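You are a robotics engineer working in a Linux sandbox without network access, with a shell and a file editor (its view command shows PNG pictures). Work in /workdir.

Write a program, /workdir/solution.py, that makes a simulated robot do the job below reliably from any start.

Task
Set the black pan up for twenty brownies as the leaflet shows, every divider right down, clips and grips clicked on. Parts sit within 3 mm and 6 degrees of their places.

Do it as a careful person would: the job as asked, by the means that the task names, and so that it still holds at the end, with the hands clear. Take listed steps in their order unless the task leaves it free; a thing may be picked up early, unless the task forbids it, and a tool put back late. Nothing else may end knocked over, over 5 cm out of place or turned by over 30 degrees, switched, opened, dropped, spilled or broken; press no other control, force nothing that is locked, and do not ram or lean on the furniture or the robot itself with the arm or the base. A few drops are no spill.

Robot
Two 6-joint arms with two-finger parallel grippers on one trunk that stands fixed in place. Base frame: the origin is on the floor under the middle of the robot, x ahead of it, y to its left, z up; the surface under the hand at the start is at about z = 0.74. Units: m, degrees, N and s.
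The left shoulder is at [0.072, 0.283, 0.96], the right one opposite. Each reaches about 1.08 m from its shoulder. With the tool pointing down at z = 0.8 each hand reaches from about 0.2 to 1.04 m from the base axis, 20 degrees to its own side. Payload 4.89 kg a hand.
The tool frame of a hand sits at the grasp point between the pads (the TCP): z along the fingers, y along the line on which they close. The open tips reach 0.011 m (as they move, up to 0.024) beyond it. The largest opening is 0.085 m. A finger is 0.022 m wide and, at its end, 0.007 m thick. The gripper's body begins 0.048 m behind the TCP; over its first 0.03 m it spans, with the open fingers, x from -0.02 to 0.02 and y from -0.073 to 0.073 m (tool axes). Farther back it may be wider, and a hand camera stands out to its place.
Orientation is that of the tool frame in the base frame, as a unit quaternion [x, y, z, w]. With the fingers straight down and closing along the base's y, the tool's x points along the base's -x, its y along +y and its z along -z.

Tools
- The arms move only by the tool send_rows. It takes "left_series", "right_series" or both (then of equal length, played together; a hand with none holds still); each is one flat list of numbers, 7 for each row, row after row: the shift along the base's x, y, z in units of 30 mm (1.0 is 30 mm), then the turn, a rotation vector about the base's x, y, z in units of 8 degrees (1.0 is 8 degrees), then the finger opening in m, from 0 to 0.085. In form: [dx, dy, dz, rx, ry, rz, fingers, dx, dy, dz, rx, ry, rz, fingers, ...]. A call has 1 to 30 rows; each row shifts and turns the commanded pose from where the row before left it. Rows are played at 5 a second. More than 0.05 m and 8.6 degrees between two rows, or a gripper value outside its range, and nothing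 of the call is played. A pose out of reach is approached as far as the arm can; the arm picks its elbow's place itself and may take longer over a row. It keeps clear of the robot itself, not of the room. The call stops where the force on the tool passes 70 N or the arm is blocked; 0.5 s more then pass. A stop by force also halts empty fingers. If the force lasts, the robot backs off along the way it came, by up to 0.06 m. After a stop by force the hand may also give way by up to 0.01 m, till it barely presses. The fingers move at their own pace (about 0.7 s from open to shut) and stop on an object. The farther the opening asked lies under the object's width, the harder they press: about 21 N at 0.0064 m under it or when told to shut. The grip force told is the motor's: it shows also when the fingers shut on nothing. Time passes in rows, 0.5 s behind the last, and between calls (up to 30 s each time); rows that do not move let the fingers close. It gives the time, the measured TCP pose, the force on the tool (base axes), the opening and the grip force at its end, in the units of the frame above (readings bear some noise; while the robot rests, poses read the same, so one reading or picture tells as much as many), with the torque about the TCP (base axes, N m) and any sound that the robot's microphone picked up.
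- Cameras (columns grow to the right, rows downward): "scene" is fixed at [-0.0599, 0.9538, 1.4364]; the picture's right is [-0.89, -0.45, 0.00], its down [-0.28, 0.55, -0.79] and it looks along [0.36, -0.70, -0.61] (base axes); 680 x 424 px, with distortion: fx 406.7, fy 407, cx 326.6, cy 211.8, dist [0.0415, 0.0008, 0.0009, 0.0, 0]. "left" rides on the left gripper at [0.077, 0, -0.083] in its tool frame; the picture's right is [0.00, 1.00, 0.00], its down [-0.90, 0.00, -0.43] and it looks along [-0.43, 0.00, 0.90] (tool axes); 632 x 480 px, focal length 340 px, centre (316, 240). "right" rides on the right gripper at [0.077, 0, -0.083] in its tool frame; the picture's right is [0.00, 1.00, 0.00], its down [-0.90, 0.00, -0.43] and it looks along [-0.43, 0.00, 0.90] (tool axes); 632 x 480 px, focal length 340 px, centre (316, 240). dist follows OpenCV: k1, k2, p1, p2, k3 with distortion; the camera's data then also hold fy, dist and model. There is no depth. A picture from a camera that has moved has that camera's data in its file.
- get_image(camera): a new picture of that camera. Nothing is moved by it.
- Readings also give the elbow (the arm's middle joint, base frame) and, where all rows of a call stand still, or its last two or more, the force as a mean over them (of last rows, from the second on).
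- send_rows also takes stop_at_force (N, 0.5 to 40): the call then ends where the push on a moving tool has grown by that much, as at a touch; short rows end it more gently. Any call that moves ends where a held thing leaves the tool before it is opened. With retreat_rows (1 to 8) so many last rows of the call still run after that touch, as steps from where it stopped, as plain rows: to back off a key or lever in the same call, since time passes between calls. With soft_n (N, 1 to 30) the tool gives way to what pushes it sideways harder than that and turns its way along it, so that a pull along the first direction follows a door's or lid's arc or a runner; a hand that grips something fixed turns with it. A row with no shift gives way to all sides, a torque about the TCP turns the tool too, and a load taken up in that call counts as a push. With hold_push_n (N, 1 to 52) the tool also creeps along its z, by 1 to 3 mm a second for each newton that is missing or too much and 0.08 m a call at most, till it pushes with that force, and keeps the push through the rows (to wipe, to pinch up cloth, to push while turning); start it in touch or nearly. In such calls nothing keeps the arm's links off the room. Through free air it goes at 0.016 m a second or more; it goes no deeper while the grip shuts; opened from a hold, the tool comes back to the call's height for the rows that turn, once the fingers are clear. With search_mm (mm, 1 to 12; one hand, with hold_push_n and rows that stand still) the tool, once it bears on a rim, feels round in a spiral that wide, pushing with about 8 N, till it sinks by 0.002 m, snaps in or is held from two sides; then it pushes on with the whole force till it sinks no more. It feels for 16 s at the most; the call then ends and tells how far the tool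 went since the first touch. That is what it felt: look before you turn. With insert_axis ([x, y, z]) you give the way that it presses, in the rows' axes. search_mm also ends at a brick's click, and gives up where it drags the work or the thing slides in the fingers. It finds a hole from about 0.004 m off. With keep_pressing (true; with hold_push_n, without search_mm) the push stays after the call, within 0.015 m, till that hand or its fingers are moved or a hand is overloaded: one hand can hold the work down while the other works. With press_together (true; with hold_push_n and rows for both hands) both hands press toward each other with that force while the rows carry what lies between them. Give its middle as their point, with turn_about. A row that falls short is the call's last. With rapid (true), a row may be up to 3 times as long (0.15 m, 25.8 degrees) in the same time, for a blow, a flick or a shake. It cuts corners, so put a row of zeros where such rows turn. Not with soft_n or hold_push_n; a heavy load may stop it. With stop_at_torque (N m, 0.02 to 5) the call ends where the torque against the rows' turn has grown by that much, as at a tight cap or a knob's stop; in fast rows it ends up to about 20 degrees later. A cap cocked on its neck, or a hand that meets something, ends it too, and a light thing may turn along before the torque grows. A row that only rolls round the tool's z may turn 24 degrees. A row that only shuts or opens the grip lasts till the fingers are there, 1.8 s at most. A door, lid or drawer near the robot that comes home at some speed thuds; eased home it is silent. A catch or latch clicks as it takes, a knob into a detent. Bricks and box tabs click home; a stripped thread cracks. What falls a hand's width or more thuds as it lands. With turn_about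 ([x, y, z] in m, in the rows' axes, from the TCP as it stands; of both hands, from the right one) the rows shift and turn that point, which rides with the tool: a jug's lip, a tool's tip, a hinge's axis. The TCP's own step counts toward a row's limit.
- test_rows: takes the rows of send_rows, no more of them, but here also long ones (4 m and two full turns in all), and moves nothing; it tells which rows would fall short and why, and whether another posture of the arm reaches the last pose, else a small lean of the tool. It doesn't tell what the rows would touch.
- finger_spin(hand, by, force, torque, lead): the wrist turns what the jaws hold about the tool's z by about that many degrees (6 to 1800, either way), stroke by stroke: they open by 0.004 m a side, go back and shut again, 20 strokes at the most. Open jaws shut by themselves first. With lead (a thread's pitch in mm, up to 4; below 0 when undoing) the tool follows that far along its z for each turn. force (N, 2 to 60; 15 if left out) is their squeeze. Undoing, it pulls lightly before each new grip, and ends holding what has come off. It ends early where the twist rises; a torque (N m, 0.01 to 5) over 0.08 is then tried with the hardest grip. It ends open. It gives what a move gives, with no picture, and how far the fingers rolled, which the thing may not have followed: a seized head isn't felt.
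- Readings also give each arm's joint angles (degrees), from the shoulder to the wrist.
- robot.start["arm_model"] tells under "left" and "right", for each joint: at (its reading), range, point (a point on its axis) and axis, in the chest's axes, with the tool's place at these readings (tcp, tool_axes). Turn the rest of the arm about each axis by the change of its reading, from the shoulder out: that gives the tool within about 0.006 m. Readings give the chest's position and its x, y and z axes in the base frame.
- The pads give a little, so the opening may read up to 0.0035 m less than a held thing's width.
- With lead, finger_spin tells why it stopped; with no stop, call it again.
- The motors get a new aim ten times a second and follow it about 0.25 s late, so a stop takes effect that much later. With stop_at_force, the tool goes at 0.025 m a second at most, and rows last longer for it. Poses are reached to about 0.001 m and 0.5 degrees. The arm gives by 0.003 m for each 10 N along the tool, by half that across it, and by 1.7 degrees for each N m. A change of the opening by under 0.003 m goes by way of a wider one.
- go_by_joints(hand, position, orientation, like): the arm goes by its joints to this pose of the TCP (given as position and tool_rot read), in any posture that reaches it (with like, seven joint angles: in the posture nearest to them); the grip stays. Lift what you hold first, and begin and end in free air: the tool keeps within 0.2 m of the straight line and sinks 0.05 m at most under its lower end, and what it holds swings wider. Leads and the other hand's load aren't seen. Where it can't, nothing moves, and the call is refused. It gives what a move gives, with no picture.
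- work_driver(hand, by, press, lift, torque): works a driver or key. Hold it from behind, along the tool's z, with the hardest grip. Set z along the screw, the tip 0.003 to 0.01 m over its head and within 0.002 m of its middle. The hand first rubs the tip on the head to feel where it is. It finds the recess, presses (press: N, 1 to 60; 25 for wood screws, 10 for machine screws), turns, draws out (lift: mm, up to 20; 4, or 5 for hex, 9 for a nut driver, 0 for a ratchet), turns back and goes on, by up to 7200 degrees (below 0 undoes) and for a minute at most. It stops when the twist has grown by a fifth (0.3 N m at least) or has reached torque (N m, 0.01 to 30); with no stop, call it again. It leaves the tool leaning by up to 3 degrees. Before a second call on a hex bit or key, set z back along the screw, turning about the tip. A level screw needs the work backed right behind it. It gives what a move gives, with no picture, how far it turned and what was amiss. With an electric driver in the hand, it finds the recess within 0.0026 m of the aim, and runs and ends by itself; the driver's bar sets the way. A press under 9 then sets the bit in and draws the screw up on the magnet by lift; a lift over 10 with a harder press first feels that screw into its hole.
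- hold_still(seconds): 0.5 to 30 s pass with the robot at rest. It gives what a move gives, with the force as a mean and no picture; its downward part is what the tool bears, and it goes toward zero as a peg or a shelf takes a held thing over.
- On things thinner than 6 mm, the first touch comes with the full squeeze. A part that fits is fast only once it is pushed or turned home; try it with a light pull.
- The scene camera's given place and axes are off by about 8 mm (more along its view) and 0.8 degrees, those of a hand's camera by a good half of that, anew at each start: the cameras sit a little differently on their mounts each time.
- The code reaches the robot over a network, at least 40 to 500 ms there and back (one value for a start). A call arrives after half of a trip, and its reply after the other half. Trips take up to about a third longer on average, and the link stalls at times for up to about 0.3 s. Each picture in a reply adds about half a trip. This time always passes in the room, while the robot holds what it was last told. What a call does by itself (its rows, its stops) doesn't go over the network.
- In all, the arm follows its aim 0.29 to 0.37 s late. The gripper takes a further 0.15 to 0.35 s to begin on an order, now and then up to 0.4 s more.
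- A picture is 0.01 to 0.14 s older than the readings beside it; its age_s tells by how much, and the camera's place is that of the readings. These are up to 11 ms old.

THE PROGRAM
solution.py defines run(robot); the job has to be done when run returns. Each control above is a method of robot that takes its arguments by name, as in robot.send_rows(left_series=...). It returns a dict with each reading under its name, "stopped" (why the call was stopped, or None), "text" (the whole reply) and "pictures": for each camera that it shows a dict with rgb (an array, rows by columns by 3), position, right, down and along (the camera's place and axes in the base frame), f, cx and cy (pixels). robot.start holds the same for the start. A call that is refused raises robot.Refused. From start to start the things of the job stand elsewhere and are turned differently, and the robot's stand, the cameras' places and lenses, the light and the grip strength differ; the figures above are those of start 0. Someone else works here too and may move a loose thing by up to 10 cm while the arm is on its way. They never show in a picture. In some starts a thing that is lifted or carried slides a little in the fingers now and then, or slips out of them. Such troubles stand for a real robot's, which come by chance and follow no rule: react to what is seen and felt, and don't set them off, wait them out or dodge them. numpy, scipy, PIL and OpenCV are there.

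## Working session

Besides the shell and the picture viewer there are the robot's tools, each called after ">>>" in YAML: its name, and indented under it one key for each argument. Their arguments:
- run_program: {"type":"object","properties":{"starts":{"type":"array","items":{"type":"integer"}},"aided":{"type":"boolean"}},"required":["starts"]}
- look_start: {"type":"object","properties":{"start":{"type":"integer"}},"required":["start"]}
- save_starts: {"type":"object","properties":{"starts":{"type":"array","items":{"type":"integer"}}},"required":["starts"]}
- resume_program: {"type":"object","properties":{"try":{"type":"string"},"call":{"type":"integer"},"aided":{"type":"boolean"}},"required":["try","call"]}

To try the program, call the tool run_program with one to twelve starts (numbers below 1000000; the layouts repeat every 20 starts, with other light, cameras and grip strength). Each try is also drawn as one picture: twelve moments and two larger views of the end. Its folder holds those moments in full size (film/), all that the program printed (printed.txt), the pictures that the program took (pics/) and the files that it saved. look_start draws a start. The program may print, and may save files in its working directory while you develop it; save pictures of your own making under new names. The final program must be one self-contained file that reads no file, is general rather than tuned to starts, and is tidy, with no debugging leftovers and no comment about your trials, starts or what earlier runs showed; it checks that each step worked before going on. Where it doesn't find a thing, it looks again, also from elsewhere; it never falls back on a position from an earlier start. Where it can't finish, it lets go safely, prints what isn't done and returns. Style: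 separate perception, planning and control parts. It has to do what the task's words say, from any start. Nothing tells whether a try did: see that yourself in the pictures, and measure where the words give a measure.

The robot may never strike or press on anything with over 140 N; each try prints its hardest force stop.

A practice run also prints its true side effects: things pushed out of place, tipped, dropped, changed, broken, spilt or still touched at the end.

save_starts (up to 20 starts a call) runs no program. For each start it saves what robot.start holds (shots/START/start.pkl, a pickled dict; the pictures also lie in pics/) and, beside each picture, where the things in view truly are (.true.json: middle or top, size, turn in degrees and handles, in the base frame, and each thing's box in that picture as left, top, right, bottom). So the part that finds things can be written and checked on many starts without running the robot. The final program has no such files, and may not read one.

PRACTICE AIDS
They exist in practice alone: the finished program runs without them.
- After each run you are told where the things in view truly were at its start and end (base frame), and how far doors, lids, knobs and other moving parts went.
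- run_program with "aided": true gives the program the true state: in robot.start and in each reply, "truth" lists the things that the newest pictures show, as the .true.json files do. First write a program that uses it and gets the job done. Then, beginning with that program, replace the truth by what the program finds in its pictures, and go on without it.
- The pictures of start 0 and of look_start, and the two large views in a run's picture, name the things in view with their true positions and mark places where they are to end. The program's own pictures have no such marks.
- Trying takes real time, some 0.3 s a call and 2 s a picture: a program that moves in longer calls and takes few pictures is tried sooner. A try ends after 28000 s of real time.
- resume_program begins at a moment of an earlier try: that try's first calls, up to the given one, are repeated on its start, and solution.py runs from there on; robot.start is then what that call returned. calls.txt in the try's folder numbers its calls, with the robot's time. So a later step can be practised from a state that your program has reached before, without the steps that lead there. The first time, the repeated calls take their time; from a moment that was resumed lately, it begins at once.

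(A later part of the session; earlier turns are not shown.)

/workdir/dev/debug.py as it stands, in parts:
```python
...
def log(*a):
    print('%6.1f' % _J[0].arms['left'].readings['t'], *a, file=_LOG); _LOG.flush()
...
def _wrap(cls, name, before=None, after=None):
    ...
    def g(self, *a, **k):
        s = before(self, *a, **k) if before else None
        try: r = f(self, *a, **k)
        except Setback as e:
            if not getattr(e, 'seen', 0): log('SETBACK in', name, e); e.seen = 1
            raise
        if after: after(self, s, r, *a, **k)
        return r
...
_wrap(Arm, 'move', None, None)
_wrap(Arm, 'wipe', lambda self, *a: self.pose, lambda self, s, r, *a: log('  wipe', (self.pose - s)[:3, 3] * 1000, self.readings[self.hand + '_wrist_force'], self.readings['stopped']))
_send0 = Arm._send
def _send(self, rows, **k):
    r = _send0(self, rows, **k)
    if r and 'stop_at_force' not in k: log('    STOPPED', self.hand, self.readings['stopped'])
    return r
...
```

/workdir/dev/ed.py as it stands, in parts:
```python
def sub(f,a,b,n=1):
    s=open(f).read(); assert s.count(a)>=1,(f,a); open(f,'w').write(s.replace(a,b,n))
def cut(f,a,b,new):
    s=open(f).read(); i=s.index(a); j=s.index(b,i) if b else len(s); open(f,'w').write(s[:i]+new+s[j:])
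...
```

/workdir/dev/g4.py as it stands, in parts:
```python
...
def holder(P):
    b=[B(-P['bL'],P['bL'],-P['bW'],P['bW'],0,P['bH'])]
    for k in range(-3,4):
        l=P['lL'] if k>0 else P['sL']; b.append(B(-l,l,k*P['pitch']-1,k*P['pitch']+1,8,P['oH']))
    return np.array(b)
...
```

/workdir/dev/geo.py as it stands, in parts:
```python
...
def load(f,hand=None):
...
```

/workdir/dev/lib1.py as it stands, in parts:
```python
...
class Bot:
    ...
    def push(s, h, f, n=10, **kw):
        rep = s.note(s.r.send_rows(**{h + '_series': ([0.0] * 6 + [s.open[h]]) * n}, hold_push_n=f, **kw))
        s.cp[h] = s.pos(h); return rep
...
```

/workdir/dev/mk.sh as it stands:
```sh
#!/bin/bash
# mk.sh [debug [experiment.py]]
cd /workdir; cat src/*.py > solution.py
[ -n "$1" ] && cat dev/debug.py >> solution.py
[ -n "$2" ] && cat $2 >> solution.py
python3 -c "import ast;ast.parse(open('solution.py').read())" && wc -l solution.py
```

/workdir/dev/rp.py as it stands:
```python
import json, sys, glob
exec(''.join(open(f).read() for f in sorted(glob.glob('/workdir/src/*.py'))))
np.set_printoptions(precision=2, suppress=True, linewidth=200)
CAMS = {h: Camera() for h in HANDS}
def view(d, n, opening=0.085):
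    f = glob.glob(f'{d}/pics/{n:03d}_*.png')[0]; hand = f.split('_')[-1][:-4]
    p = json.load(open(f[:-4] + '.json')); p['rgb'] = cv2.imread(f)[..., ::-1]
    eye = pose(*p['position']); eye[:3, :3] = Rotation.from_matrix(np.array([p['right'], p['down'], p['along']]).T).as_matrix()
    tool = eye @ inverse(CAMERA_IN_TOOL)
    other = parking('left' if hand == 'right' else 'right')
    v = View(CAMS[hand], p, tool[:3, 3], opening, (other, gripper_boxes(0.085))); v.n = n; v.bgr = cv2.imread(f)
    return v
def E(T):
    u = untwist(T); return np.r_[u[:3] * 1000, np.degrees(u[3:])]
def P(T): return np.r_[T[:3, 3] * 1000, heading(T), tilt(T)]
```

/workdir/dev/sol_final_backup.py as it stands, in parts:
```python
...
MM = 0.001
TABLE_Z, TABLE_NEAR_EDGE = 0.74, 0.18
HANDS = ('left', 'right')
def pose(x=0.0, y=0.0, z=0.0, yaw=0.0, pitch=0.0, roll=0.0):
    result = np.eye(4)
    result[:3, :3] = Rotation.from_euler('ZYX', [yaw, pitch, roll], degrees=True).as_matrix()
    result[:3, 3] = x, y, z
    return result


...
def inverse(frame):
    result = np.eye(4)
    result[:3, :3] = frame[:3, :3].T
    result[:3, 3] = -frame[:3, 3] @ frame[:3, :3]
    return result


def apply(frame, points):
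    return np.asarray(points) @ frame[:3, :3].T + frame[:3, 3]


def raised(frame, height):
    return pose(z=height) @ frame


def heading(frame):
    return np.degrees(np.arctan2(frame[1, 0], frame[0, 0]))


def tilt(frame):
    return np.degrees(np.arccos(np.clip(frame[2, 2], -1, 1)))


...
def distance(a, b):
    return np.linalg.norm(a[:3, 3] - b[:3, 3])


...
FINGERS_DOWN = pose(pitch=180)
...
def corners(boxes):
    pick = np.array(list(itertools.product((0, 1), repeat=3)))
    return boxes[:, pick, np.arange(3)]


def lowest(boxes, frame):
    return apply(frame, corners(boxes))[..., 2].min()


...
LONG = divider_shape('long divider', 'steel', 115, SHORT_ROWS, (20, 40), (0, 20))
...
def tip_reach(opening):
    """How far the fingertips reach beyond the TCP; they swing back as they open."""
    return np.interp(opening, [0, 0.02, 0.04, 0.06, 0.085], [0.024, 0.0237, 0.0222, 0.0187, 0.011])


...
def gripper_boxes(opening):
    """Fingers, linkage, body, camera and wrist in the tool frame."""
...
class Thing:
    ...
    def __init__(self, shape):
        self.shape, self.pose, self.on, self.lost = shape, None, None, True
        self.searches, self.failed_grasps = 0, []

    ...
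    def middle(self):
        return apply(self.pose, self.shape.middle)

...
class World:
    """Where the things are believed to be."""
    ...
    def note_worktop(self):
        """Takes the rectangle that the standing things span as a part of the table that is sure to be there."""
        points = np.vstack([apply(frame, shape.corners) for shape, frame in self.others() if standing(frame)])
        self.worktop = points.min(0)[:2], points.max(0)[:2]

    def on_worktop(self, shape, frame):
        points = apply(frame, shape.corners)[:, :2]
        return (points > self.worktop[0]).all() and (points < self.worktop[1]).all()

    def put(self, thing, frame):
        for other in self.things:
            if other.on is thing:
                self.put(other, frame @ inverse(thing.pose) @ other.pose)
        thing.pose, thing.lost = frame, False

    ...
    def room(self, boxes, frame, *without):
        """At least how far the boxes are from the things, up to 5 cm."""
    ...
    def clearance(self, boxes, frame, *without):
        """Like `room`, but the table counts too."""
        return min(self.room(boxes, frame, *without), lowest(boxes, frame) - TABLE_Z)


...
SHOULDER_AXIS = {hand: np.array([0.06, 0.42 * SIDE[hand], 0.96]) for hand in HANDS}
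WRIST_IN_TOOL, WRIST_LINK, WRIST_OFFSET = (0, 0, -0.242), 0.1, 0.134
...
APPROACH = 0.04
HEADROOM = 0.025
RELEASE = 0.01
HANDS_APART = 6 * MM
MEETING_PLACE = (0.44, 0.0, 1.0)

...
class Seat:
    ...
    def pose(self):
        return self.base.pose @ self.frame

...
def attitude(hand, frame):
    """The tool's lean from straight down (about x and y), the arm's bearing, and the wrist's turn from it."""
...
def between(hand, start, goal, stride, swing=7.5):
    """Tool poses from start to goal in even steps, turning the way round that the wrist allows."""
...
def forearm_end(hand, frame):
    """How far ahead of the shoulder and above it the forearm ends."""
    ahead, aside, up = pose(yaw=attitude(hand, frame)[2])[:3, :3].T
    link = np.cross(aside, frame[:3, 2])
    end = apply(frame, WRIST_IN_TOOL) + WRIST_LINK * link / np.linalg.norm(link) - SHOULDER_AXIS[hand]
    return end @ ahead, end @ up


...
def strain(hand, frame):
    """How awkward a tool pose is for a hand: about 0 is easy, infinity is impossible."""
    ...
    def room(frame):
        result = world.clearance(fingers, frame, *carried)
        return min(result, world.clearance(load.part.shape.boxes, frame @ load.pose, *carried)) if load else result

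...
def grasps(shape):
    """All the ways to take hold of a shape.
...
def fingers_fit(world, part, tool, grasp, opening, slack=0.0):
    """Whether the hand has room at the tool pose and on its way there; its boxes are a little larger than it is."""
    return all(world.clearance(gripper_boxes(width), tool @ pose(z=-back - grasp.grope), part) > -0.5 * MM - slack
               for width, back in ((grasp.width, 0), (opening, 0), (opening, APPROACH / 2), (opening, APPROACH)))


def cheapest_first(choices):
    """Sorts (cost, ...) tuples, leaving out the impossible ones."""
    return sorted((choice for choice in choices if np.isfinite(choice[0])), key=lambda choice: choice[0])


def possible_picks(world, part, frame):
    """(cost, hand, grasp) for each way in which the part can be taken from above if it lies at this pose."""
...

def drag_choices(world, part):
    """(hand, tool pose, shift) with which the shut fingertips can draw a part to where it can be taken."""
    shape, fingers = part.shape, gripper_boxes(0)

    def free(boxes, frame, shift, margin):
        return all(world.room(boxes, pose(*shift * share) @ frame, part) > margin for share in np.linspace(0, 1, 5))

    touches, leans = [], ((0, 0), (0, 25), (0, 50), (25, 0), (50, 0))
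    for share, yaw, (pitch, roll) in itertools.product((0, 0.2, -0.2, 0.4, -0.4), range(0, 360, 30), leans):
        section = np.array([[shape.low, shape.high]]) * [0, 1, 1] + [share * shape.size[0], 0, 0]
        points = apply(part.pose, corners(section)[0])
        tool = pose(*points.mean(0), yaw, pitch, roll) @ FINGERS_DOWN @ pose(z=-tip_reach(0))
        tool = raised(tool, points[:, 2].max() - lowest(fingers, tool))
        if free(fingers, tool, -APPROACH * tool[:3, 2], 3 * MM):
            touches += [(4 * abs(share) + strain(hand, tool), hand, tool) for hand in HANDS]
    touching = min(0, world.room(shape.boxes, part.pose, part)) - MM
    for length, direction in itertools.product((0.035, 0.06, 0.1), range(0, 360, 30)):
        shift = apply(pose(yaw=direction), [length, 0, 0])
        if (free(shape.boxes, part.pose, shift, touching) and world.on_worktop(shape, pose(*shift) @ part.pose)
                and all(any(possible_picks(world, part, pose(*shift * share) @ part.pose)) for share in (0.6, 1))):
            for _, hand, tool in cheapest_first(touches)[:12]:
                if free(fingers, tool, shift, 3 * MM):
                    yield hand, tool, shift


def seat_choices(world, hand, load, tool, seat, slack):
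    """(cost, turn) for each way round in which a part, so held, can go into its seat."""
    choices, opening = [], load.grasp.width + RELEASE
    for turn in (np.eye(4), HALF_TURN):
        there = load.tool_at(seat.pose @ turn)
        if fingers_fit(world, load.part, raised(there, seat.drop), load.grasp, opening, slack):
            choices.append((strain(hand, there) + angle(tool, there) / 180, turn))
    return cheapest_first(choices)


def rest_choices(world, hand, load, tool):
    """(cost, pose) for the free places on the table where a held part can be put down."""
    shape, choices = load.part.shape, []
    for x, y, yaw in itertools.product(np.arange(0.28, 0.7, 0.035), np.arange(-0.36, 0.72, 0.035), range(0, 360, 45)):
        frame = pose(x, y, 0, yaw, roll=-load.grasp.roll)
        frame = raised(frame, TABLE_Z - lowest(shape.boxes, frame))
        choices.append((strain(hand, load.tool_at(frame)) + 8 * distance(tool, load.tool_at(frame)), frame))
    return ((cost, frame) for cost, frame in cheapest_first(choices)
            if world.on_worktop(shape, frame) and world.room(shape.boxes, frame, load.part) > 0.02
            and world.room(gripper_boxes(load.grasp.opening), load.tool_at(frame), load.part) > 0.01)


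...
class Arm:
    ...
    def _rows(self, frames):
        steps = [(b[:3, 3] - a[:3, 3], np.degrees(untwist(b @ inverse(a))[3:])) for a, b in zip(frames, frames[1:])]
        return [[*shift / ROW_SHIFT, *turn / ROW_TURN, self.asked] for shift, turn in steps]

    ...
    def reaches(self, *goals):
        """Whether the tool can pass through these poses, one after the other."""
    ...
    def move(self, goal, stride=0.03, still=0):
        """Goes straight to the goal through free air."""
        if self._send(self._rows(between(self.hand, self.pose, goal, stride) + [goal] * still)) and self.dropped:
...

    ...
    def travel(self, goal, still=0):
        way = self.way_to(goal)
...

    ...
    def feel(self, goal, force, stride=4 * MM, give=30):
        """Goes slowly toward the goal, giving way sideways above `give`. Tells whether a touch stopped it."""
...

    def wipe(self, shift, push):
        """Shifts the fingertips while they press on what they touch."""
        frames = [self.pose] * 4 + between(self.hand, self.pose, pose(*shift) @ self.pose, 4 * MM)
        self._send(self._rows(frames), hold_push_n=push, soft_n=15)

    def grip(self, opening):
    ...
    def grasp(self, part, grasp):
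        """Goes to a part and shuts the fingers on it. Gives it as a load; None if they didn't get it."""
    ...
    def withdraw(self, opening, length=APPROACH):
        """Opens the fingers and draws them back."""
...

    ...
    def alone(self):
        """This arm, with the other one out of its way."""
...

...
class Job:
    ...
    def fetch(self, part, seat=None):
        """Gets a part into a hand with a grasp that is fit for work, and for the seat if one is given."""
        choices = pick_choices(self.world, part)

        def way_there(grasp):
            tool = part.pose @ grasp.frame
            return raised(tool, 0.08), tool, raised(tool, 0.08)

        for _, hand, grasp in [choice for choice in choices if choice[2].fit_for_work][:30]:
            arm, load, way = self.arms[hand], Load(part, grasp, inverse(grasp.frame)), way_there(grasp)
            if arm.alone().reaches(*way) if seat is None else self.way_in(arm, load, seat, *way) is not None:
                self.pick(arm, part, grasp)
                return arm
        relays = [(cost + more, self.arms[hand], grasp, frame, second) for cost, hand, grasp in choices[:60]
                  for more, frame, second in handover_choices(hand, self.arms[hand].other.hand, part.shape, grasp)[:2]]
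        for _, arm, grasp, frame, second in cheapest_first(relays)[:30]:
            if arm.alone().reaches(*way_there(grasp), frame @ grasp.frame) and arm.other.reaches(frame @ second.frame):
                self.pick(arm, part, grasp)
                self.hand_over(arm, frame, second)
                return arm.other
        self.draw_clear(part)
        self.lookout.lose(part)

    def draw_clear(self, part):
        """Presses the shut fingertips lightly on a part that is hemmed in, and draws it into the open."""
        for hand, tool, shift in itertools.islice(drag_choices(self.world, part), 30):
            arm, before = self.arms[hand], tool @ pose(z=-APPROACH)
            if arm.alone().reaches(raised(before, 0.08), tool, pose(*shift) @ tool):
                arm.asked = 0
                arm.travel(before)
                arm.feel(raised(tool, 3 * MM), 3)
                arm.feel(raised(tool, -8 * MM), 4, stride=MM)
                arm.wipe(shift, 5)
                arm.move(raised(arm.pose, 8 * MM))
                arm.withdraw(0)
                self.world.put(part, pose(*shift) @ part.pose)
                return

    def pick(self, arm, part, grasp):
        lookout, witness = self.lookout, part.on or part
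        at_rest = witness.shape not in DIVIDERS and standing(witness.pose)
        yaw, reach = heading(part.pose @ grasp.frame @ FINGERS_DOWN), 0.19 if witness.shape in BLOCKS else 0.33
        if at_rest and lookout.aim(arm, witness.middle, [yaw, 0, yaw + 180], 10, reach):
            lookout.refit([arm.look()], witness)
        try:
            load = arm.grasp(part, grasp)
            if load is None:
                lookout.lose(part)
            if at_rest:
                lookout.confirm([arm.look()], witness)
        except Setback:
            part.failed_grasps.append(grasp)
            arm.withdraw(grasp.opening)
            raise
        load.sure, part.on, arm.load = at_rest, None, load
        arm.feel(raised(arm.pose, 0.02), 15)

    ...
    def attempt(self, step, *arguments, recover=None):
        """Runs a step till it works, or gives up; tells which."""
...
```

```bash
cd /workdir; cp -r src dev/src_045; cat dev/ed.py; python3 - <<'EOF'
exec(open('/workdir/dev/ed.py').read())
s = open(c).read()
a, b = s.index('def drag_choices('), s.index('def seat_choices(')
new = '''def sweeps_free(world, part, boxes, frame, shift, margin):
    """Whether the boxes keep the margin from all things but the part, all along a shift."""
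    return all(world.room(boxes, pose(*shift * share) @ frame, part) > margin for share in np.linspace(0, 1, 5))


def push_touches(world, part, turn):
    """(cost, tool pose) for shut fingertips just behind the end of a part that is to go along its length."""
    shape, fingers = part.shape, gripper_boxes(0)
    for share, depth, yaw in itertools.product((0.5, 0.25, 0.75), (10 * MM, 5 * MM), range(0, 360, 90)):
        end = apply(part.pose @ pose(yaw=turn), [shape.low[0], 0, share * shape.size[2]])
        tips = pose(*end, heading(part.pose) + turn) @ pose(-11 * MM - RUN_UP, 0, -depth, yaw)
        tool = tips @ FINGERS_DOWN @ pose(z=-tip_reach(0))
        if all(world.clearance(fingers, raised(tool, height)) > 2 * MM for height in (0, APPROACH / 2, APPROACH)):
            yield 4 * abs(share - 0.5) - 200 * depth, tool


def drag_touches(world, part):
    """(cost, tool pose) for shut fingertips that rest on top of a part."""
    shape, fingers, leans = part.shape, gripper_boxes(0), ((0, 0), (0, 25), (0, 50), (25, 0), (50, 0))
    for share, yaw, (pitch, roll) in itertools.product((0, 0.2, -0.2, 0.4, -0.4), range(0, 360, 30), leans):
        section = np.array([[shape.low, shape.high]]) * [0, 1, 1] + [share * shape.size[0], 0, 0]
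        points = apply(part.pose, corners(section)[0])
        tool = pose(*points.mean(0), yaw, pitch, roll) @ FINGERS_DOWN @ pose(z=-tip_reach(0))
        tool = raised(tool, points[:, 2].max() - lowest(fingers, tool))
        if sweeps_free(world, part, fingers, tool, -APPROACH * tool[:3, 2], 3 * MM):
            yield 4 * abs(share), tool


def freeing_shifts(world, part, pushing):
    """(turn from the part's length, shift) that bring it to where it can be taken, even if they fall a little short.

    What has failed to move the part from about this pose is left out.
    """
    shape = part.shape
    touching = min(0, world.room(shape.boxes, part.pose, part)) - MM
    failed = [turn for before, pushed, turn in part.nudges if pushed == pushing and distance(before, part.pose) < 0.01]
    for length, turn in itertools.product((0.035, 0.05, 0.06, 0.1), range(0, 360, 180 if pushing else 30)):
        shift = apply(pose(yaw=heading(part.pose) + turn), [length, 0, 0])
        ends = [pose(*shift * share) @ part.pose for share in (0.9 if pushing else 0.6, 1)]
        if (turn not in failed and world.on_worktop(part.middle + 1.5 * shift)
                and sweeps_free(world, part, shape.boxes, part.pose, shift, touching)
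                and all(any(possible_picks(world, part, end)) for end in ends)):
            yield turn, shift


def nudge_choices(world, part):
    """(pushing, turn, hand, tool pose, shift) with which shut fingertips can free a part; pushes come before drags."""
    for pushing in (True, False):
        for turn, shift in freeing_shifts(world, part, pushing):
            stroke = shift * (1 + pushing * RUN_UP / np.linalg.norm(shift))
            touches = push_touches(world, part, turn) if pushing else drag_touches(world, part)
            choices = cheapest_first((cost + strain(hand, tool), hand, tool) for cost, tool in touches for hand in HANDS)
            for _, hand, tool in choices[:24]:
                if sweeps_free(world, part, gripper_boxes(0), tool, stroke, 2 * MM):
                    yield pushing, turn, hand, tool, stroke


'''
open(c, 'w').write(s[:a] + new + s[b:])
sub(c, "RELEASE = 0.01\n", "RELEASE = 0.01\nRUN_UP = 7 * MM\n")
sub(c, "if world.on_worktop(shape, frame) and world.room(shape.boxes, frame, load.part) > 0.02",
       "if world.on_worktop(apply(frame, shape.corners)) and world.room(shape.boxes, frame, load.part) > 0.02")
sub(g, """    def on_worktop(self, shape, frame):
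        points = apply(frame, shape.corners)[:, :2]
        return (points > self.worktop[0]).all() and (points < self.worktop[1]).all()
""", """    def on_worktop(self, points):
        return (points[..., :2] > self.worktop[0]).all() and (points[..., :2] < self.worktop[1]).all()
""")
sub(g, "self.searches, self.failed_grasps = 0, []", "self.searches, self.failed_grasps, self.nudges = 0, [], []")
sub(d, '''    def wipe(self, shift, push):
        """Shifts the fingertips while they press on what they touch."""
        frames = [self.pose] * 4 + between(self.hand, self.pose, pose(*shift) @ self.pose, 4 * MM)
        self._send(self._rows(frames), hold_push_n=push, soft_n=15)
''', '''    def push(self, start, shift):
        """Lowers the fingertips behind a part and pushes it along, unless it resists."""
        self.feel(start, 3)
        self.feel(pose(*shift) @ self.pose, 5)
        self.move(pose(*-RUN_UP * shift / np.linalg.norm(shift)) @ self.pose)

    def drag(self, start, shift):
        """Lowers the fingertips on a part and shifts them while they press on it lightly."""
        self.feel(raised(start, 3 * MM), 3)
        self.feel(raised(start, -8 * MM), 4, stride=MM)
        frames = [self.pose] * 4 + between(self.hand, self.pose, pose(*shift) @ self.pose, 4 * MM)
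        self._send(self._rows(frames), hold_push_n=5, soft_n=15)
        self.move(raised(self.pose, 8 * MM))
''')
s = open(e).read()
a, b = s.index('    def draw_clear('), s.index('    def pick(')
new = '''    def nudge(self, part):
        """Pushes or drags a part that is hemmed in into the open."""
        for pushing, turn, hand, tool, shift in itertools.islice(nudge_choices(self.world, part), 60):
            arm, before = self.arms[hand], tool @ pose(z=-APPROACH)
            if arm.alone().reaches(raised(before, 0.08), tool, pose(*shift) @ tool):
                part.nudges.append((part.pose, pushing, turn))
                arm.asked = 0
                arm.travel(before)
                (arm.push if pushing else arm.drag)(tool, shift)
                arm.withdraw(0)
                self.world.put(part, pose(*shift) @ part.pose)
                return

'''
open(e, 'w').write(s[:a] + new + s[b:])
sub(e, "        self.draw_clear(part)\n", "        self.nudge(part)\n")
s = open('/workdir/dev/debug.py').read()
s = s.replace("""_wrap(Arm, 'wipe', lambda self, *a: self.pose, lambda self, s, r, *a: log('  wipe', (self.pose - s)[:3, 3] * 1000, self.readings[self.hand + '_wrist_force'], self.readings['stopped']))""",
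"""for _m in ('push', 'drag'): _wrap(Arm, _m, lambda self, start, shift, _m=_m: log('  NUDGE', _m, self.hand, start[:3, 3] * 1000, attitude(self.hand, start), shift * 1000))
_wrap(Job, 'nudge', lambda self, part: log(' nudge', part.shape.name, part.middle * 1000, 'tilt %.0f' % tilt(part.pose)))""")
open('/workdir/dev/debug.py', 'w').write(s)
EOF
cat > dev/u2.py <<'EOF'
exec(open('/workdir/dev/rp.py').read())
import pickle, time
w = World()
for t, (T, lost, on) in zip(w.things, pickle.load(open('/workdir/dev/w509.pkl', 'rb'))): t.pose, t.lost, t.on = T, lost, (w.things[on] if on is not None else None)
w.note_worktop(); print(w.worktop)
part = min([t for t in w.things if t.shape is LONG], key=lambda t: t.middle[0])
for s in range(-70, 71, 10):
    f = part.pose @ pose(s * MM); ch = cheapest_first(possible_picks(w, part, f))
    print(s, len(ch), [(round(c, 1), h, g.roll, g.fit_for_work, (g.frame[:3, 3] * 1000).round()) for c, h, g in ch[:2]])
t = time.time()
for pushing, turn, hand, tool, shift in itertools.islice(nudge_choices(w, part), 12): print(pushing, turn, hand, E(inverse(w.holder.pose) @ tool @ pose(z=0.024))[:3], attitude(hand, tool), shift * 1000)
print(time.time() - t)
EOF
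python3 dev/u2.py
```

```text
def sub(f,a,b,n=1):
    s=open(f).read(); assert s.count(a)>=1,(f,a); open(f,'w').write(s.replace(a,b,n))
def cut(f,a,b,new):
    s=open(f).read(); i=s.index(a); j=s.index(b,i) if b else len(s); open(f,'w').write(s[:i]+new+s[j:])
g,p,c,d,e=['/workdir/src/%s.py'%n for n in ('a_geometry','b_perception','c_planning','d_control','e_job')]
(array([ 0.2, -0.3]), array([0.85, 0.38]))
-70 24 [(np.float64(5.3), 'right', 90, False, array([-57., -24.,  20.])), (np.float64(6.2), 'left', 90, False, array([-57., -24.,  20.]))]
-60 16 [(np.float64(5.3), 'right', 90, False, array([-57., -24.,  20.])), (np.float64(6.3), 'left', 90, False, array([-57., -24.,  20.]))]
-50 16 [(np.float64(6.5), 'right', 90, False, array([-80., -24.,  20.])), (np.float64(7.2), 'left', 90, False, array([-80., -24.,  20.]))]
-40 8 [(np.float64(6.5), 'right', 90, False, array([-80., -24.,  20.])), (np.float64(7.5), 'left', 90, False, array([-80., -24.,  20.]))]
-30 8 [(np.float64(7.7), 'right', 90, False, array([-103.,  -24.,   20.])), (np.float64(8.2), 'left', 90, False, array([-103.,  -24.,   20.]))]
-20 8 [(np.float64(7.7), 'right', 90, False, array([-103.,  -24.,   20.])), (np.float64(8.6), 'left', 90, False, array([-103.,  -24.,   20.]))]
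-10 0 []
0 0 []
10 0 []
20 0 []
30 4 [(np.float64(6.9), 'right', 90, False, array([103., -24.,  20.])), (np.float64(7.5), 'right', 90, False, array([103., -24.,  20.]))]
40 8 [(np.float64(6.9), 'right', 90, False, array([103., -24.,  20.])), (np.float64(7.5), 'right', 90, False, array([103., -24.,  20.]))]
50 16 [(np.float64(5.7), 'right', 90, False, array([ 80., -24.,  20.])), (np.float64(6.3), 'right', 90, False, array([ 80., -24.,  20.]))]
60 28 [(np.float64(5.7), 'right', 90, False, array([ 80., -24.,  20.])), (np.float64(6.3), 'right', 90, False, array([ 80., -24.,  20.]))]
70 40 [(np.float64(4.5), 'right', 90, False, array([ 57., -24.,  20.])), (np.float64(5.1), 'right', 90, False, array([ 57., -24.,  20.]))]
True 0 right [138.34 -48.6   22.6 ] [  0.    -0.    23.91 -18.06] [  4.28 -41.78   0.  ]
True 0 right [138.34 -48.6   22.6 ] [ 0.    0.   23.91 71.94] [  4.28 -41.78   0.  ]
True 0 right [138.34 -48.6   22.6 ] [  -0.     -0.     23.91 -108.06] [  4.28 -41.78   0.  ]
True 0 left [138.34 -48.6   22.6 ] [  0.    -0.   -34.68  40.53] [  4.28 -41.78   0.  ]
True 0 left [138.34 -48.6   22.6 ] [ -0.    -0.   -34.68 -49.47] [  4.28 -41.78   0.  ]
True 0 right [138.33 -39.98  17.54] [  0.    -0.    24.18 -18.33] [  4.28 -41.78   0.  ]
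True 0 right [138.34 -48.6   27.6 ] [  0.    -0.    23.91 -18.06] [  4.28 -41.78   0.  ]
True 0 left [138.34 -48.6   22.6 ] [  0.     0.   -34.68 130.53] [  4.28 -41.78   0.  ]
True 0 left [138.34 -48.6   22.6 ] [  -0.      0.    -34.68 -139.47] [  4.28 -41.78   0.  ]
True 0 right [138.33 -39.98  17.54] [ 0.    0.   24.18 71.67] [  4.28 -41.78   0.  ]
True 0 right [138.34 -48.6   27.6 ] [ 0.    0.   23.91 71.94] [  4.28 -41.78   0.  ]
True 0 right [138.33 -39.98  17.54] [  -0.     -0.     24.18 -108.33] [  4.28 -41.78   0.  ]
0.3007950782775879
```

```bash
cd /workdir; cat >> dev/u2.py <<'EOF'
print()
for s in range(-70, 71, 10):
    f = part.pose @ pose(s * MM); out = []
    for g in grasps(LONG):
        tool = f @ g.frame
        if g.fit_for_work and tool[2, 2] < -0.45 and fingers_fit(w, part, tool, g, g.opening):
            out.append(((g.frame[0, 3] * 1000).round(), round(g.opening * 1000), [round(float(strain(h, tool)), 1) for h in HANDS], (apply(tool, WRIST_IN_TOOL)[2] - TABLE_Z).round(3), round(SHOULDER_AXIS['right'][2] + forearm_end('right', tool)[1] - TABLE_Z, 3), attitude('right', tool)))
    print(s, len(out), out[:3])
EOF
python3 dev/u2.py | tail -16; grep -n "feel 15" runs/049_start509/log.txt | head; grep -n "feel" runs/049_start509/log.txt | sed -n 14,34p
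```

```text
-70 0 []
-60 0 []
-50 0 []
-40 0 []
-30 0 []
-20 0 []
-10 0 []
0 0 []
10 0 []
20 0 []
30 0 []
40 4 [(np.float64(98.0), 20, [inf, 4.0], np.float64(0.163), np.float64(0.25), array([ 11.99,  59.54,  -7.17, -85.64])), (np.float64(98.0), 9, [inf, 4.0], np.float64(0.163), np.float64(0.25), array([ 11.99,  59.54,  -7.17, -85.64])), (np.float64(98.0), 20, [inf, 4.0], np.float64(0.163), np.float64(0.25), array([11.99, 59.54, -7.17, 94.36]))]
50 8 [(np.float64(92.0), 20, [inf, 3.8], np.float64(0.167), np.float64(0.253), array([ -6.1 ,  59.3 ,  -2.41, -81.77])), (np.float64(92.0), 9, [inf, 3.8], np.float64(0.167), np.float64(0.253), array([ -6.1 ,  59.3 ,  -2.41, -81.77])), (np.float64(92.0), 20, [inf, 3.9], np.float64(0.167), np.float64(0.253), array([-6.1 , 59.3 , -2.41, 98.23]))]
60 12 [(np.float64(75.0), 20, [inf, 4.0], np.float64(0.163), np.float64(0.25), array([ 11.99,  59.54,  -6.93, -85.87])), (np.float64(75.0), 9, [inf, 4.0], np.float64(0.163), np.float64(0.25), array([ 11.99,  59.54,  -6.93, -85.87])), (np.float64(75.0), 20, [inf, 4.1], np.float64(0.163), np.float64(0.25), array([11.99, 59.54, -6.93, 94.13]))]
70 20 [(np.float64(69.0), 20, [inf, 3.8], np.float64(0.167), np.float64(0.253), array([ -6.1 ,  59.3 ,  -2.18, -82.  ])), (np.float64(69.0), 9, [inf, 3.8], np.float64(0.167), np.float64(0.253), array([ -6.1 ,  59.3 ,  -2.18, -82.  ])), (np.float64(69.0), 20, [inf, 3.9], np.float64(0.167), np.float64(0.253), array([-6.1 , 59.3 , -2.18, 98.  ]))]
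31: 106.2     feel 15 False [ 0.   0.7  0.7 -0.5  0.   0.2] [-0.1, 0.8, -2.1] [-0.01, 0.32, -0.02]
59: 183.9     feel 15 False [-0.3 -0.1  0.   0.   0.   0. ] [-0.5, -0.3, -0.2] [0.03, -0.02, -0.03]
86: 238.1     feel 15 False [ 0.  -0.3  0.4  0.   0.   0. ] [-0.9, 0.7, -0.2] [0.0, -0.01, 0.0]
113: 293.4     feel 15 False [ 0.  -0.1  0.3  0.1 -0.1  0. ] [0.3, 0.0, 0.4] [-0.01, 0.04, 0.0]
140: 347.3     feel 15 False [0.1 0.  0.1 0.1 0.1 0.1] [0.7, 0.1, -1.6] [0.02, -0.03, 0.0]
162: 389.9     feel 15 False [0.1 0.3 0.8 0.  0.  0. ] [0.0, -0.7, 0.4] [0.01, 0.0, 0.0]
184: 435.1     feel 15 False [0.2 0.2 0.4 0.  0.  0. ] [1.0, 0.7, 0.2] [-0.01, -0.01, -0.02]
206: 477.6     feel 15 False [-0.5  0.   0.2  0.   0.   0. ] [0.0, 0.3, -0.6] [0.01, -0.04, 0.02]
228: 525.6     feel 15 False [0.3 0.1 0.1 0.  0.  0. ] [0.1, -0.2, 0.0] [0.01, -0.03, -0.03]
248: 562.6     feel 15 False [-0.3  0.4  0.6  0.   0.   0. ] [-0.1, 0.4, -0.1] [0.02, 0.02, -0.03]
65: 204.1     feel 3 False [-0.6 -0.2  0.5  0.1  0.2  0. ] [-0.6, 0.8, -0.9] [-0.02, 0.03, -0.02]
66: 206.8     feel 4 True [ 0.5 -0.3 -8.1 -0.  -0.2  0. ] [-1.1, 0.4, 0.6] [-0.01, 0.0, -0.04]
68: 208.2     feel 5 False [ 0.1 -0.4  0.2  0.1 -0.   0.1] [0.0, -0.2, -0.8] [0.05, 0.0, 0.0]
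69: 209.5     feel 5 False [ 0.1 -0.3  0.2  0.   0.1  0.1] [0.3, 0.6, 0.0] [0.05, 0.01, -0.01]
70: 216.4     feel 6 True [-0.  -0.6 -3.7  0.1 -0.1  0. ] [-0.1, -0.2, 0.6] [-0.01, -0.01, 0.01]
82: 234.1     feel 5 False [ 0.3  0.   0.2 -0.1 -0.3 -0.2] [0.2, -0.1, 0.2] [-0.01, 0.01, -0.03]
86: 238.1     feel 15 False [ 0.  -0.3  0.4  0.   0.   0. ] [-0.9, 0.7, -0.2] [0.0, -0.01, 0.0]
90: 252.0     feel 2 False [ 0.1  0.3 -0.  -0.   0.  -0.3] [0.3, 0.2, -0.6] [0.0, 0.01, -0.03]
91: 254.9     feel 2.2 True [ 3.5  0.4  0.8 -0.   0.  -0.3] [-0.2, -0.5, -0.8] [-0.02, 0.0, 0.02]
92: 256.9     feel 3 False [-0.4 -0.4  0.5  0.1  0.1 -0.1] [0.5, 0.2, -1.3] [-0.01, -0.02, -0.02]
93: 261.6     feel 4 True [-0.4 -0.4 -4.1  0.1 -0.1 -0.1] [-0.5, 0.5, 1.1] [0.08, 0.01, 0.02]
95: 263.3     feel 5 False [-0.3 -0.4  0.6  0.1 -0.1 -0. ] [-0.6, 0.4, 0.0] [0.01, 0.02, -0.03]
96: 264.6     feel 5 False [ 0.8 -0.4 -0.4  0.1 -0.1 -0. ] [-0.2, 0.4, -0.2] [0.03, 0.0, 0.01]
97: 271.7     feel 6 True [-0.2 -0.7 -3.6  0.3  0.2 -0.1] [0.1, -0.7, 1.5] [0.03, -0.01, -0.02]
109: 289.4     feel 5 False [-0.   0.2  0.3  0.  -0.2 -0.3] [0.0, 0.3, -0.3] [0.0, -0.01, 0.0]
113: 293.4     feel 15 False [ 0.  -0.1  0.3  0.1 -0.1  0. ] [0.3, 0.0, 0.4] [-0.01, 0.04, 0.0]
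117: 308.6     feel 2 False [-0.4 -0.4  0.3  0.1 -0.2 -0. ] [0.1, 0.9, -1.4] [-0.02, 0.02, 0.01]
118: 310.9     feel 2.2 True [ 4.4  0.4  0.4 -0.2  0.2  0. ] [-0.3, -1.2, -0.1] [-0.01, 0.01, -0.01]
119: 313.0     feel 3 False [-0.2 -0.3 -0.6 -0.1 -0.1 -0. ] [0.0, 1.2, -0.4] [0.02, -0.01, -0.01]
120: 315.8     feel 4 True [-0.1 -0.3 -4.1 -0.1  0.2 -0. ] [0.2, -1.0, 1.4] [0.06, 0.0, 0.02]
122: 317.3     feel 5 False [ 0.  -0.1  0.3 -0.1  0.2  0. ] [0.0, 0.8, -0.2] [-0.01, -0.01, -0.03]
```

```bash
cd /workdir; python3 - <<'EOF'
exec(open('/workdir/dev/ed.py').read())
cut(c, 'def freeing_shifts(', 'def seat_choices(', '''def effort_to_pick(world, part, frame):
    """The cost of the best way to take the part if it lies at this pose; infinity if there is none."""
    costs = (cost + 3 * (not grasp.fit_for_work) for cost, _, grasp in possible_picks(world, part, frame))
    return min(costs, default=np.inf)


def freeing_shifts(world, part, pushing):
    """(cost, turn from the part's length, shift) that bring it to where it can be taken, even if they fall short.

    What has failed to move the part from about this pose is left out.
    """
    touching = min(0, world.room(part.shape.boxes, part.pose, part)) - MM
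    failed = [turn for before, pushed, turn in part.nudges if pushed == pushing and distance(before, part.pose) < 0.01]
    lengths, turns, least = ((0.035, 0.052), (0, 180), 0.9) if pushing else ((0.035, 0.06, 0.1), range(0, 360, 30), 0.6)
    for length, turn in itertools.product(lengths, turns):
        shift = apply(pose(yaw=heading(part.pose) + turn), [length, 0, 0])
        if (turn not in failed and world.on_worktop(part.middle + 1.5 * shift)
                and sweeps_free(world, part, part.shape.boxes, part.pose, shift, touching)):
            effort = max(effort_to_pick(world, part, pose(*shift * share) @ part.pose) for share in (least, 1))
            yield effort + 30 * length, turn, shift


def nudge_choices(world, part):
    """(pushing, turn, hand, tool pose, stroke) with which shut fingertips can free a part; pushes come before drags."""
    for pushing in (True, False):
        for _, turn, shift in cheapest_first(freeing_shifts(world, part, pushing)):
            stroke = shift * (1 + pushing * RUN_UP / np.linalg.norm(shift))
            touches = push_touches(world, part, turn) if pushing else drag_touches(world, part)
            choices = ((cost + strain(hand, tool), hand, tool) for cost, tool in touches for hand in HANDS)
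            for _, hand, tool in cheapest_first(choices)[:24]:
                if sweeps_free(world, part, gripper_boxes(0), tool, stroke, 2 * MM):
                    yield pushing, turn, hand, tool, stroke


''')
EOF
python3 dev/u2.py | sed -n 17,30p
cat > dev/mkx.py <<'EOF'
import pickle, glob, numpy as np
ks = [pickle.load(open(f, 'rb')) for f in sorted(glob.glob('/workdir/runs/049_start509/0[012]*.pkl'))][:18]
cams = {k['hand']: (k['mount'].tolist(), k['white'].tolist()) for k in ks}
W = [(None if T is None else T.tolist(), lost, on) for T, lost, on in pickle.load(open('/workdir/dev/w509.pkl', 'rb'))]
open('/workdir/dev/x_509.py', 'w').write(f'''
def experiment(job, robot):
    w = job.world
    for h, (m, white) in {cams!r}.items(): job.arms[h].camera.mount, job.arms[h].camera.white = np.array(m), np.array(white, np.float32)
    for t, (T, lost, on) in zip(w.things, {W!r}): t.pose, t.lost, t.on = np.array(T), lost, (w.things[on] if on is not None else None)
    w.worktop = np.array([0.2, -0.3]), np.array([0.85, 0.55])
    job.seats[0].part = w.insert
    min([t for t in w.things if t.shape is LONG], key=lambda t: t.middle[0]).lost = True
    job.attempt(job.recover)
    print(all(job.attempt(job.fill, seat, recover=job.recover) for seat in job.seats[1:5]))
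''')
EOF
python3 dev/mkx.py; dev/mk.sh d dev/x_509.py
```

```text
True 0 right [138.34 -48.6   22.6 ] [  0.    -0.    23.91 -18.06] [  6.01 -58.69   0.  ]
True 0 right [138.34 -48.6   22.6 ] [ 0.    0.   23.91 71.94] [  6.01 -58.69   0.  ]
True 0 right [138.34 -48.6   22.6 ] [  -0.     -0.     23.91 -108.06] [  6.01 -58.69   0.  ]
True 0 left [138.34 -48.6   22.6 ] [  0.    -0.   -34.68  40.53] [  6.01 -58.69   0.  ]
True 0 left [138.34 -48.6   22.6 ] [ -0.    -0.   -34.68 -49.47] [  6.01 -58.69   0.  ]
True 0 right [138.33 -39.98  17.54] [  0.    -0.    24.18 -18.33] [  6.01 -58.69   0.  ]
True 0 right [138.34 -48.6   27.6 ] [  0.    -0.    23.91 -18.06] [  6.01 -58.69   0.  ]
True 0 left [138.34 -48.6   22.6 ] [  0.     0.   -34.68 130.53] [  6.01 -58.69   0.  ]
True 0 left [138.34 -48.6   22.6 ] [  -0.      0.    -34.68 -139.47] [  6.01 -58.69   0.  ]
True 0 right [138.33 -39.98  17.54] [ 0.    0.   24.18 71.67] [  6.01 -58.69   0.  ]
True 0 right [138.34 -48.6   27.6 ] [ 0.    0.   23.91 71.94] [  6.01 -58.69   0.  ]
True 0 right [138.33 -39.98  17.54] [  -0.     -0.     24.18 -108.33] [  6.01 -58.69   0.  ]
1.1216514110565186

1930 solution.py
```

>>> resume_program:
  try: "048_start509"
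  call: 113
  aided: true

```text
start 509: the program ran to its end; ended at 540 s after 205 calls; force stops 0; side effects: none; picture: runs/050_start509/film.png
truly, at the start (base frame, m): square-cornered baking pan middle [0.444, 0.137, 0.768], turned -97.0 degrees; lifting insert middle [0.462, 0.462, 0.78], turned 179.0 degrees; long divider middle [0.526, -0.206, 0.768], turned -84.0 degrees; long divider middle [0.559, -0.202, 0.768], turned -84.0 degrees; long divider middle [0.592, -0.199, 0.768], turned -84.0 degrees; short divider middle [0.395, -0.219, 0.768], turned -84.0 degrees; short divider middle [0.428, -0.216, 0.768], turned -84.0 degrees; short divider middle [0.461, -0.212, 0.768], turned -84.0 degrees; short divider middle [0.493, -0.209, 0.768], turned -84.0 degrees; rim clip middle [0.251, 0.21, 0.748], turned -50.0 degrees; handle grip middle [0.246, 0.302, 0.749], turned -71.0 degrees; rim clip middle [0.232, 0.128, 0.748], turned 178.0 degrees; handle grip middle [0.337, -0.1, 0.749], turned 1.0 degrees; leaflet middle [0.736, 0.164, 0.873], turned -86.0 degrees; strip holder middle [0.493, -0.209, 0.751], turned -84.0 degrees
truly, at the end (base frame, m): square-cornered baking pan middle [0.444, 0.137, 0.768], turned -97.0 degrees; lifting insert middle [0.444, 0.137, 0.787], turned 82.0 degrees; long divider middle [0.398, 0.144, 0.77], turned 83.0 degrees; long divider middle [0.444, 0.138, 0.77], turned -98.0 degrees; long divider middle [0.489, 0.131, 0.77], turned -97.0 degrees; short divider middle [0.395, -0.219, 0.768], turned -84.0 degrees; short divider middle [0.428, -0.216, 0.768], turned -84.0 degrees; short divider middle [0.434, 0.069, 0.77], turned 172.0 degrees; short divider middle [0.493, -0.209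, 0.768], turned -84.0 degrees; rim clip middle [0.251, 0.21, 0.748], turned -50.0 degrees; handle grip middle [0.246, 0.302, 0.749], turned -71.0 degrees; rim clip middle [0.232, 0.128, 0.748], turned 178.0 degrees; handle grip middle [0.337, -0.1, 0.749], turned 1.0 degrees; leaflet middle [0.736, 0.164, 0.873], turned -86.0 degrees; strip holder middle [0.493, -0.209, 0.751], turned -84.0 degrees
Setback: the long divider is not where it was
True
```

```bash
cd /workdir; grep -v "pic \|settle" runs/050_start509/log.txt | cut -c1-210 | head -90
```

```text
 200.1  find long divider
 219.6   correct holder True 0.85/787 [-0.5  0.1 -0.  -0.  -0.  -0. ] err [-0.  -0.3  0. ] yaw -0.2 tilt 0.0/0
 219.6   spot long divider True 0.99/828 0.99/828 err [-0.2  0.   0.4] yaw -0.2 tilt 59.9/61 11s pics [1, 2, 3, 4, 5, 6] index 5 (0.12, True) [ 541.8 -205.   771.4]
 240.8   correct pan True 1.00/218 [ 0.1  0.1 -0.  -0.   0.   0. ] err [-0.8 -0.3  2.3] yaw -0.4 tilt 0.0/0
 240.8   correct insert True 1.00/214 [-0.4 -0.1  0.  -0.  -0.   0.1] err [-0.1 -0.6 -0. ] yaw -0.4 tilt 0.0/0
 240.8 == fill long divider [ 0. 46.  3.]
 240.8   choices 0 0 0.1s
 240.8  nudge long divider [ 541.8 -205.   771.4] tilt 60
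 252.1   NUDGE push right [528.4 -72.7 785.3] [  0.   -0.   23.3 -17.5] [  6.  -58.7   0. ]
 255.1     feel 3 False [-0.4 -0.7 -0.1 -0.1  0.5  0.1] [0.2, -0.2, -0.5] [0.01, -0.01, 0.01]
 259.0     feel 5 False [-0.   0.9 -0.5  0.  -0.1  0.1] [-0.2, -0.1, 0.3] [-0.02, 0.01, 0.0]
 262.7   lose long divider 1.00/214 err [-0.2 -5.7  0.4] yaw -0.2 tilt 59.9/61
 262.7 SETBACK in lose the long divider is not where it was
 262.7  find long divider
 284.8   correct holder True 0.89/737 [ 0.1 -0.1 -0.   0.   0.   0. ] err [ 0.  -0.2  0. ] yaw -0.2 tilt 0.0/0
 284.8   spot long divider True 0.98/1039 0.98/1035 err [-0.8 -0.6  0.4] yaw -0.1 tilt 59.8/61 12s pics [8, 9, 10, 11, 12, 13] index 5 (0.12, True) [ 547.2 -258.6  771.4]
 307.1   correct pan True 1.00/221 [-0.  -0.1 -0.   0.   0.  -0. ] err [-0.7 -0.3  2.3] yaw -0.5 tilt 0.0/0
 307.1   correct insert True 1.00/215 [ 0.1 -0.1  0.  -0.  -0.   0.1] err [ 0.1 -0.5 -0. ] yaw -0.4 tilt 0.0/0
 307.1 == fill long divider [ 0. 46.  3.]
 307.1   choices 26 10 0.1s
 311.6  pick right long divider [ 547.2 -258.6  771.4] roll 0 at [92.  0. 44.] open 20 att [ -6.1  59.4  -3.2 -80.8]
 323.6     feel 5 False [-0.6 -0.1 -0.7 -0.1  0.2 -0.2] [0.3, -0.4, 0.1] [-0.02, -0.01, 0.01]
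 325.2   held True 0.0019 15.6 [ 0.6  0.   0.7  0.  -0.2  0. ] [-0.3, 0.6, 0.2]
 327.3     feel 15 False [0.1 0.4 0.8 0.  0.  0. ] [0.1, -0.1, -0.5] [-0.03, 0.01, 0.0]
 346.4   inspect 0.96/370 [-0.4  0.   0.6  0.   0.2  0. ] err [-0.3  0.1 -0.4] yaw -0.1 tilt 0.4/0
 351.9   confirm pan 1.00/70 err [-0.7 -0.3  2.3] yaw -0.5 tilt 0.0/0
 359.5     feel 2 False [ 0.1 -0.2 -0.4 -0.2 -0.1  0.2] [-0.8, -0.3, -0.6] [-0.01, 0.01, 0.02]
 362.1     feel 2.2 True [-5.6 -0.5  0.7 -0.1  0.2  0.1] [-0.8, 1.5, -0.7] [0.08, -0.04, 0.03]
 364.9     feel 3 False [ 0.6 -0.3 -0.2  0.1 -0.1 -0. ] [0.3, 2.2, 0.3] [-0.02, -0.02, 0.01]
 367.8     feel 4 True [-0.1  0.4 -3.5  0.2  0.1 -0. ] [0.0, 0.1, 1.1] [-0.1, 0.0, 0.01]
 367.8   lean_in True [-0.7  0.2 -0.4 -0.2  0.1  0. ] 
 369.5     feel 5 False [ 0.7 -0.2 -0.3  0.2  0.1 -0.1] [0.2, -0.4, -0.5] [0.05, -0.01, -0.01]
 370.6     feel 5 False [-0.4 -0.2 -0.2 -0.2  0.1 -0.1] [1.1, -1.0, 0.3] [0.03, 0.02, 0.02]
 381.3     feel 6 True [-0.8 -0.4 -3.7  0.2 -0.1 -0. ] [-0.3, -0.5, 1.7] [-0.01, 0.01, 0.01]
 382.8   press True
 386.8   correct pan True 1.00/216 [ 0.2 -0.  -0.   0.   0.   0.1] err [-0.6 -0.1  2.3] yaw -0.4 tilt 0.0/0
 386.8   correct insert True 1.00/237 [ 0.9  0.   0.   0.   0.  -0.2] err [ 0.2 -0.4 -0. ] yaw 0.4 tilt 0.0/0
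 386.8   confirm long divider 0.89/179 err [-0.4 -0.4  0. ] yaw -0.6 tilt 0.0/0
 386.8 == fill long divider [0. 0. 3.]
 386.8   choices 252 252 0.5s
 386.8  pick right long divider [ 558.7 -202.5  768. ] roll 0 at [-0.  0. 44.] open 20 att [ 0.  -0.   9.3 86.5]
 392.4   correct holder True 0.99/176 [-0.4 -0.4 -0.  -0.   0.  -0. ] err [ 0.5 -0.6  0. ] yaw -0.2 tilt 0.0/0
 398.9     feel 5 False [ 0.1 -0.   0.1 -0.2 -0.  -0. ] [0.2, 0.5, -0.5] [-0.05, -0.03, -0.01]
 400.4   held True 0.0022 15.8 [-0.1  0.  -0.1  0.   0.   0. ] [0.4, -0.2, 0.9]
 400.4   confirm holder 0.96/57 err [ 0.5 -0.6  0. ] yaw -0.2 tilt 0.0/0
 402.7     feel 15 False [ 0.3 -0.1  0.4  0.   0.   0. ] [0.1, -0.2, -0.7] [0.0, -0.05, 0.0]
 409.1   confirm pan 1.00/99 err [-0.6 -0.1  2.3] yaw -0.4 tilt 0.0/0
 415.4     feel 2 False [ 0.3  0.2  0.3  0.   0.  -0.1] [0.4, 0.1, -1.0] [0.01, -0.02, -0.01]
 417.8     feel 2.2 True [4.1 0.1 0.5 0.  0.  0.1] [0.0, 0.0, -0.9] [-0.01, 0.02, -0.02]
 419.9     feel 3 False [ 0.4 -0.1 -0.2  0.1 -0.1 -0. ] [0.2, -0.7, -0.7] [-0.01, 0.03, -0.07]
 424.8     feel 4 True [-0.1 -0.5 -3.9  0.1 -0.1 -0. ] [-0.3, -0.2, 0.6] [0.05, -0.01, -0.01]
 424.8   lean_in True [ 2.1 -0.6 -0.1 -0.1 -0.1  0. ] 
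 426.3     feel 5 False [-0.1 -0.1 -0.3  0.1 -0.1  0.1] [0.2, 0.8, -1.3] [0.02, 0.01, 0.0]
 427.3     feel 5 False [ 0.8 -0.2 -0.3  0.1 -0.1  0.1] [-0.7, 0.3, -0.2] [-0.02, -0.01, -0.01]
 434.0     feel 6 True [ 0.1 -0.9 -3.7  0.1 -0.1 -0. ] [0.3, 0.3, 0.3] [-0.04, 0.01, -0.03]
 435.3   press True
 439.3   correct pan True 1.00/216 [-0.1 -0.2 -0.   0.   0.   0. ] err [-0.5 -0.1  2.3] yaw -0.4 tilt 0.0/0
 439.3   correct insert True 1.00/235 [ 0.9 -0.1  0.   0.  -0.   0.1] err [-0.4  0.4 -0. ] yaw -0.4 tilt 0.0/0
 439.3   confirm long divider 0.86/179 err [-0.4 -0.6 -0. ] yaw 0.6 tilt 0.0/0
 439.3 == fill long divider [  0. -46.   3.]
 439.3   choices 244 244 0.4s
 439.3  pick right long divider [ 592.  -199.6  768. ] roll 0 at [-0.  0. 44.] open 20 att [ 0.  -0.   9.  86.8]
 444.8   correct holder True 1.00/176 [ 0.3  0.1 -0.  -0.   0.  -0.1] err [ 0.3 -0.3 -0. ] yaw -0.2 tilt 0.0/0
 453.9     feel 5 False [-0.5 -0.5  0.1 -0.3 -0.2  0.2] [0.0, -0.3, 0.6] [0.04, -0.04, 0.01]
 455.4   held True 0.0021 15.8 [ 0.5  0.  -0.1  0.   0.2  0. ] [0.5, 0.5, 0.1]
 455.4   confirm holder 0.98/50 err [ 0.3 -0.3 -0. ] yaw -0.2 tilt 0.0/0
 457.9     feel 15 False [-0.1  0.1  0.4 -0.2 -0.   0. ] [-0.2, -0.5, -1.1] [0.01, 0.0, -0.02]
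 465.4   confirm pan 1.00/63 err [-0.5 -0.1  2.3] yaw -0.4 tilt 0.0/0
 473.1     feel 2 False [ 0.9  0.5  0.3  0.  -0.2  0.2] [-0.3, 0.0, -0.7] [0.0, 0.01, 0.0]
 475.6     feel 2.2 True [ 4.6  0.4  1.1 -0.3  0.4  0.3] [-0.4, -1.3, 0.0] [-0.03, 0.02, 0.05]
 477.6     feel 3 False [ 0.  -0.1  0.  -0.3 -0.   0.1] [0.4, -0.5, -0.1] [-0.01, 0.03, 0.01]
 480.5     feel 4 True [-0.2 -0.2 -4.   0.3 -0.  -0.4] [-0.3, 0.2, 0.9] [-0.06, 0.01, -0.03]
 480.5   lean_in True [ 1.3 -0.4 -0.  -0.3 -0.   0.4] 
 481.9     feel 5 False [-0.2  0.2  0.1 -0.1 -0.1  0.1] [0.4, 0.8, 0.1] [0.0, -0.02, -0.07]
 483.0     feel 5 False [ 0.1  0.2  0.2 -0.   0.   0.1] [-0.4, -0.1, 0.0] [-0.02, 0.03, -0.04]
 489.8     feel 6 True [-0.1 -0.3 -3.6 -0.  -0.2  0.1] [-0.2, -0.2, 2.4] [0.01, 0.02, -0.03]
 491.1   press True
 495.1   correct pan True 1.00/218 [-0.2  0.3 -0.  -0.  -0.  -0. ] err [-0.8 -0.3  2.3] yaw -0.4 tilt 0.0/0
 495.1   correct insert True 1.00/238 [-0.4 -0.2  0.   0.   0.  -0.1] err [-0.6 -0.2 -0. ] yaw 0.5 tilt 0.0/0
 495.1   confirm long divider 0.79/179 err [-0.  -0.2 -0. ] yaw -0.5 tilt 0.0/0
 495.1 == fill short divider [-69.   0.   3.]
 495.1   choices 268 268 0.7s
 495.1  pick right short divider [ 460.5 -212.6  768. ] roll 0 at [-0.   0.  46.5] open 20 att [ 0.  -0.  10.1 85.7]
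 500.9   correct holder True 1.00/187 [ 0.  -0.3 -0.  -0.   0.  -0. ] err [ 0.6 -0.3 -0. ] yaw -0.2 tilt 0.0/0
 508.2     feel 5 False [-0.3  0.1  0.5 -0.1  0.1 -0.2] [0.0, -0.1, 0.4] [-0.01, 0.0, -0.01]
 509.6   held True 0.002 15.3 [ 0.3  0.  -0.5  0.  -0.1  0. ] [0.4, -0.1, 0.0]
 509.6   confirm holder 0.97/40 err [ 0.6 -0.3 -0. ] yaw -0.2 tilt 0.0/0
 512.0     feel 15 False [-0.1 -0.6  0.8 -0.1  0.1  0. ] [0.1, 0.0, -0.7] [0.02, 0.02, 0.02]
 519.5   confirm pan 0.98/99 err [-0.8 -0.3  2.3] yaw -0.4 tilt 0.0/0
 527.0     feel 4 True [-0.7  0.8 -3.8  0.1  0.3  0.2] [-0.8, -0.8, 1.5] [0.01, -0.01, -0.01]
```

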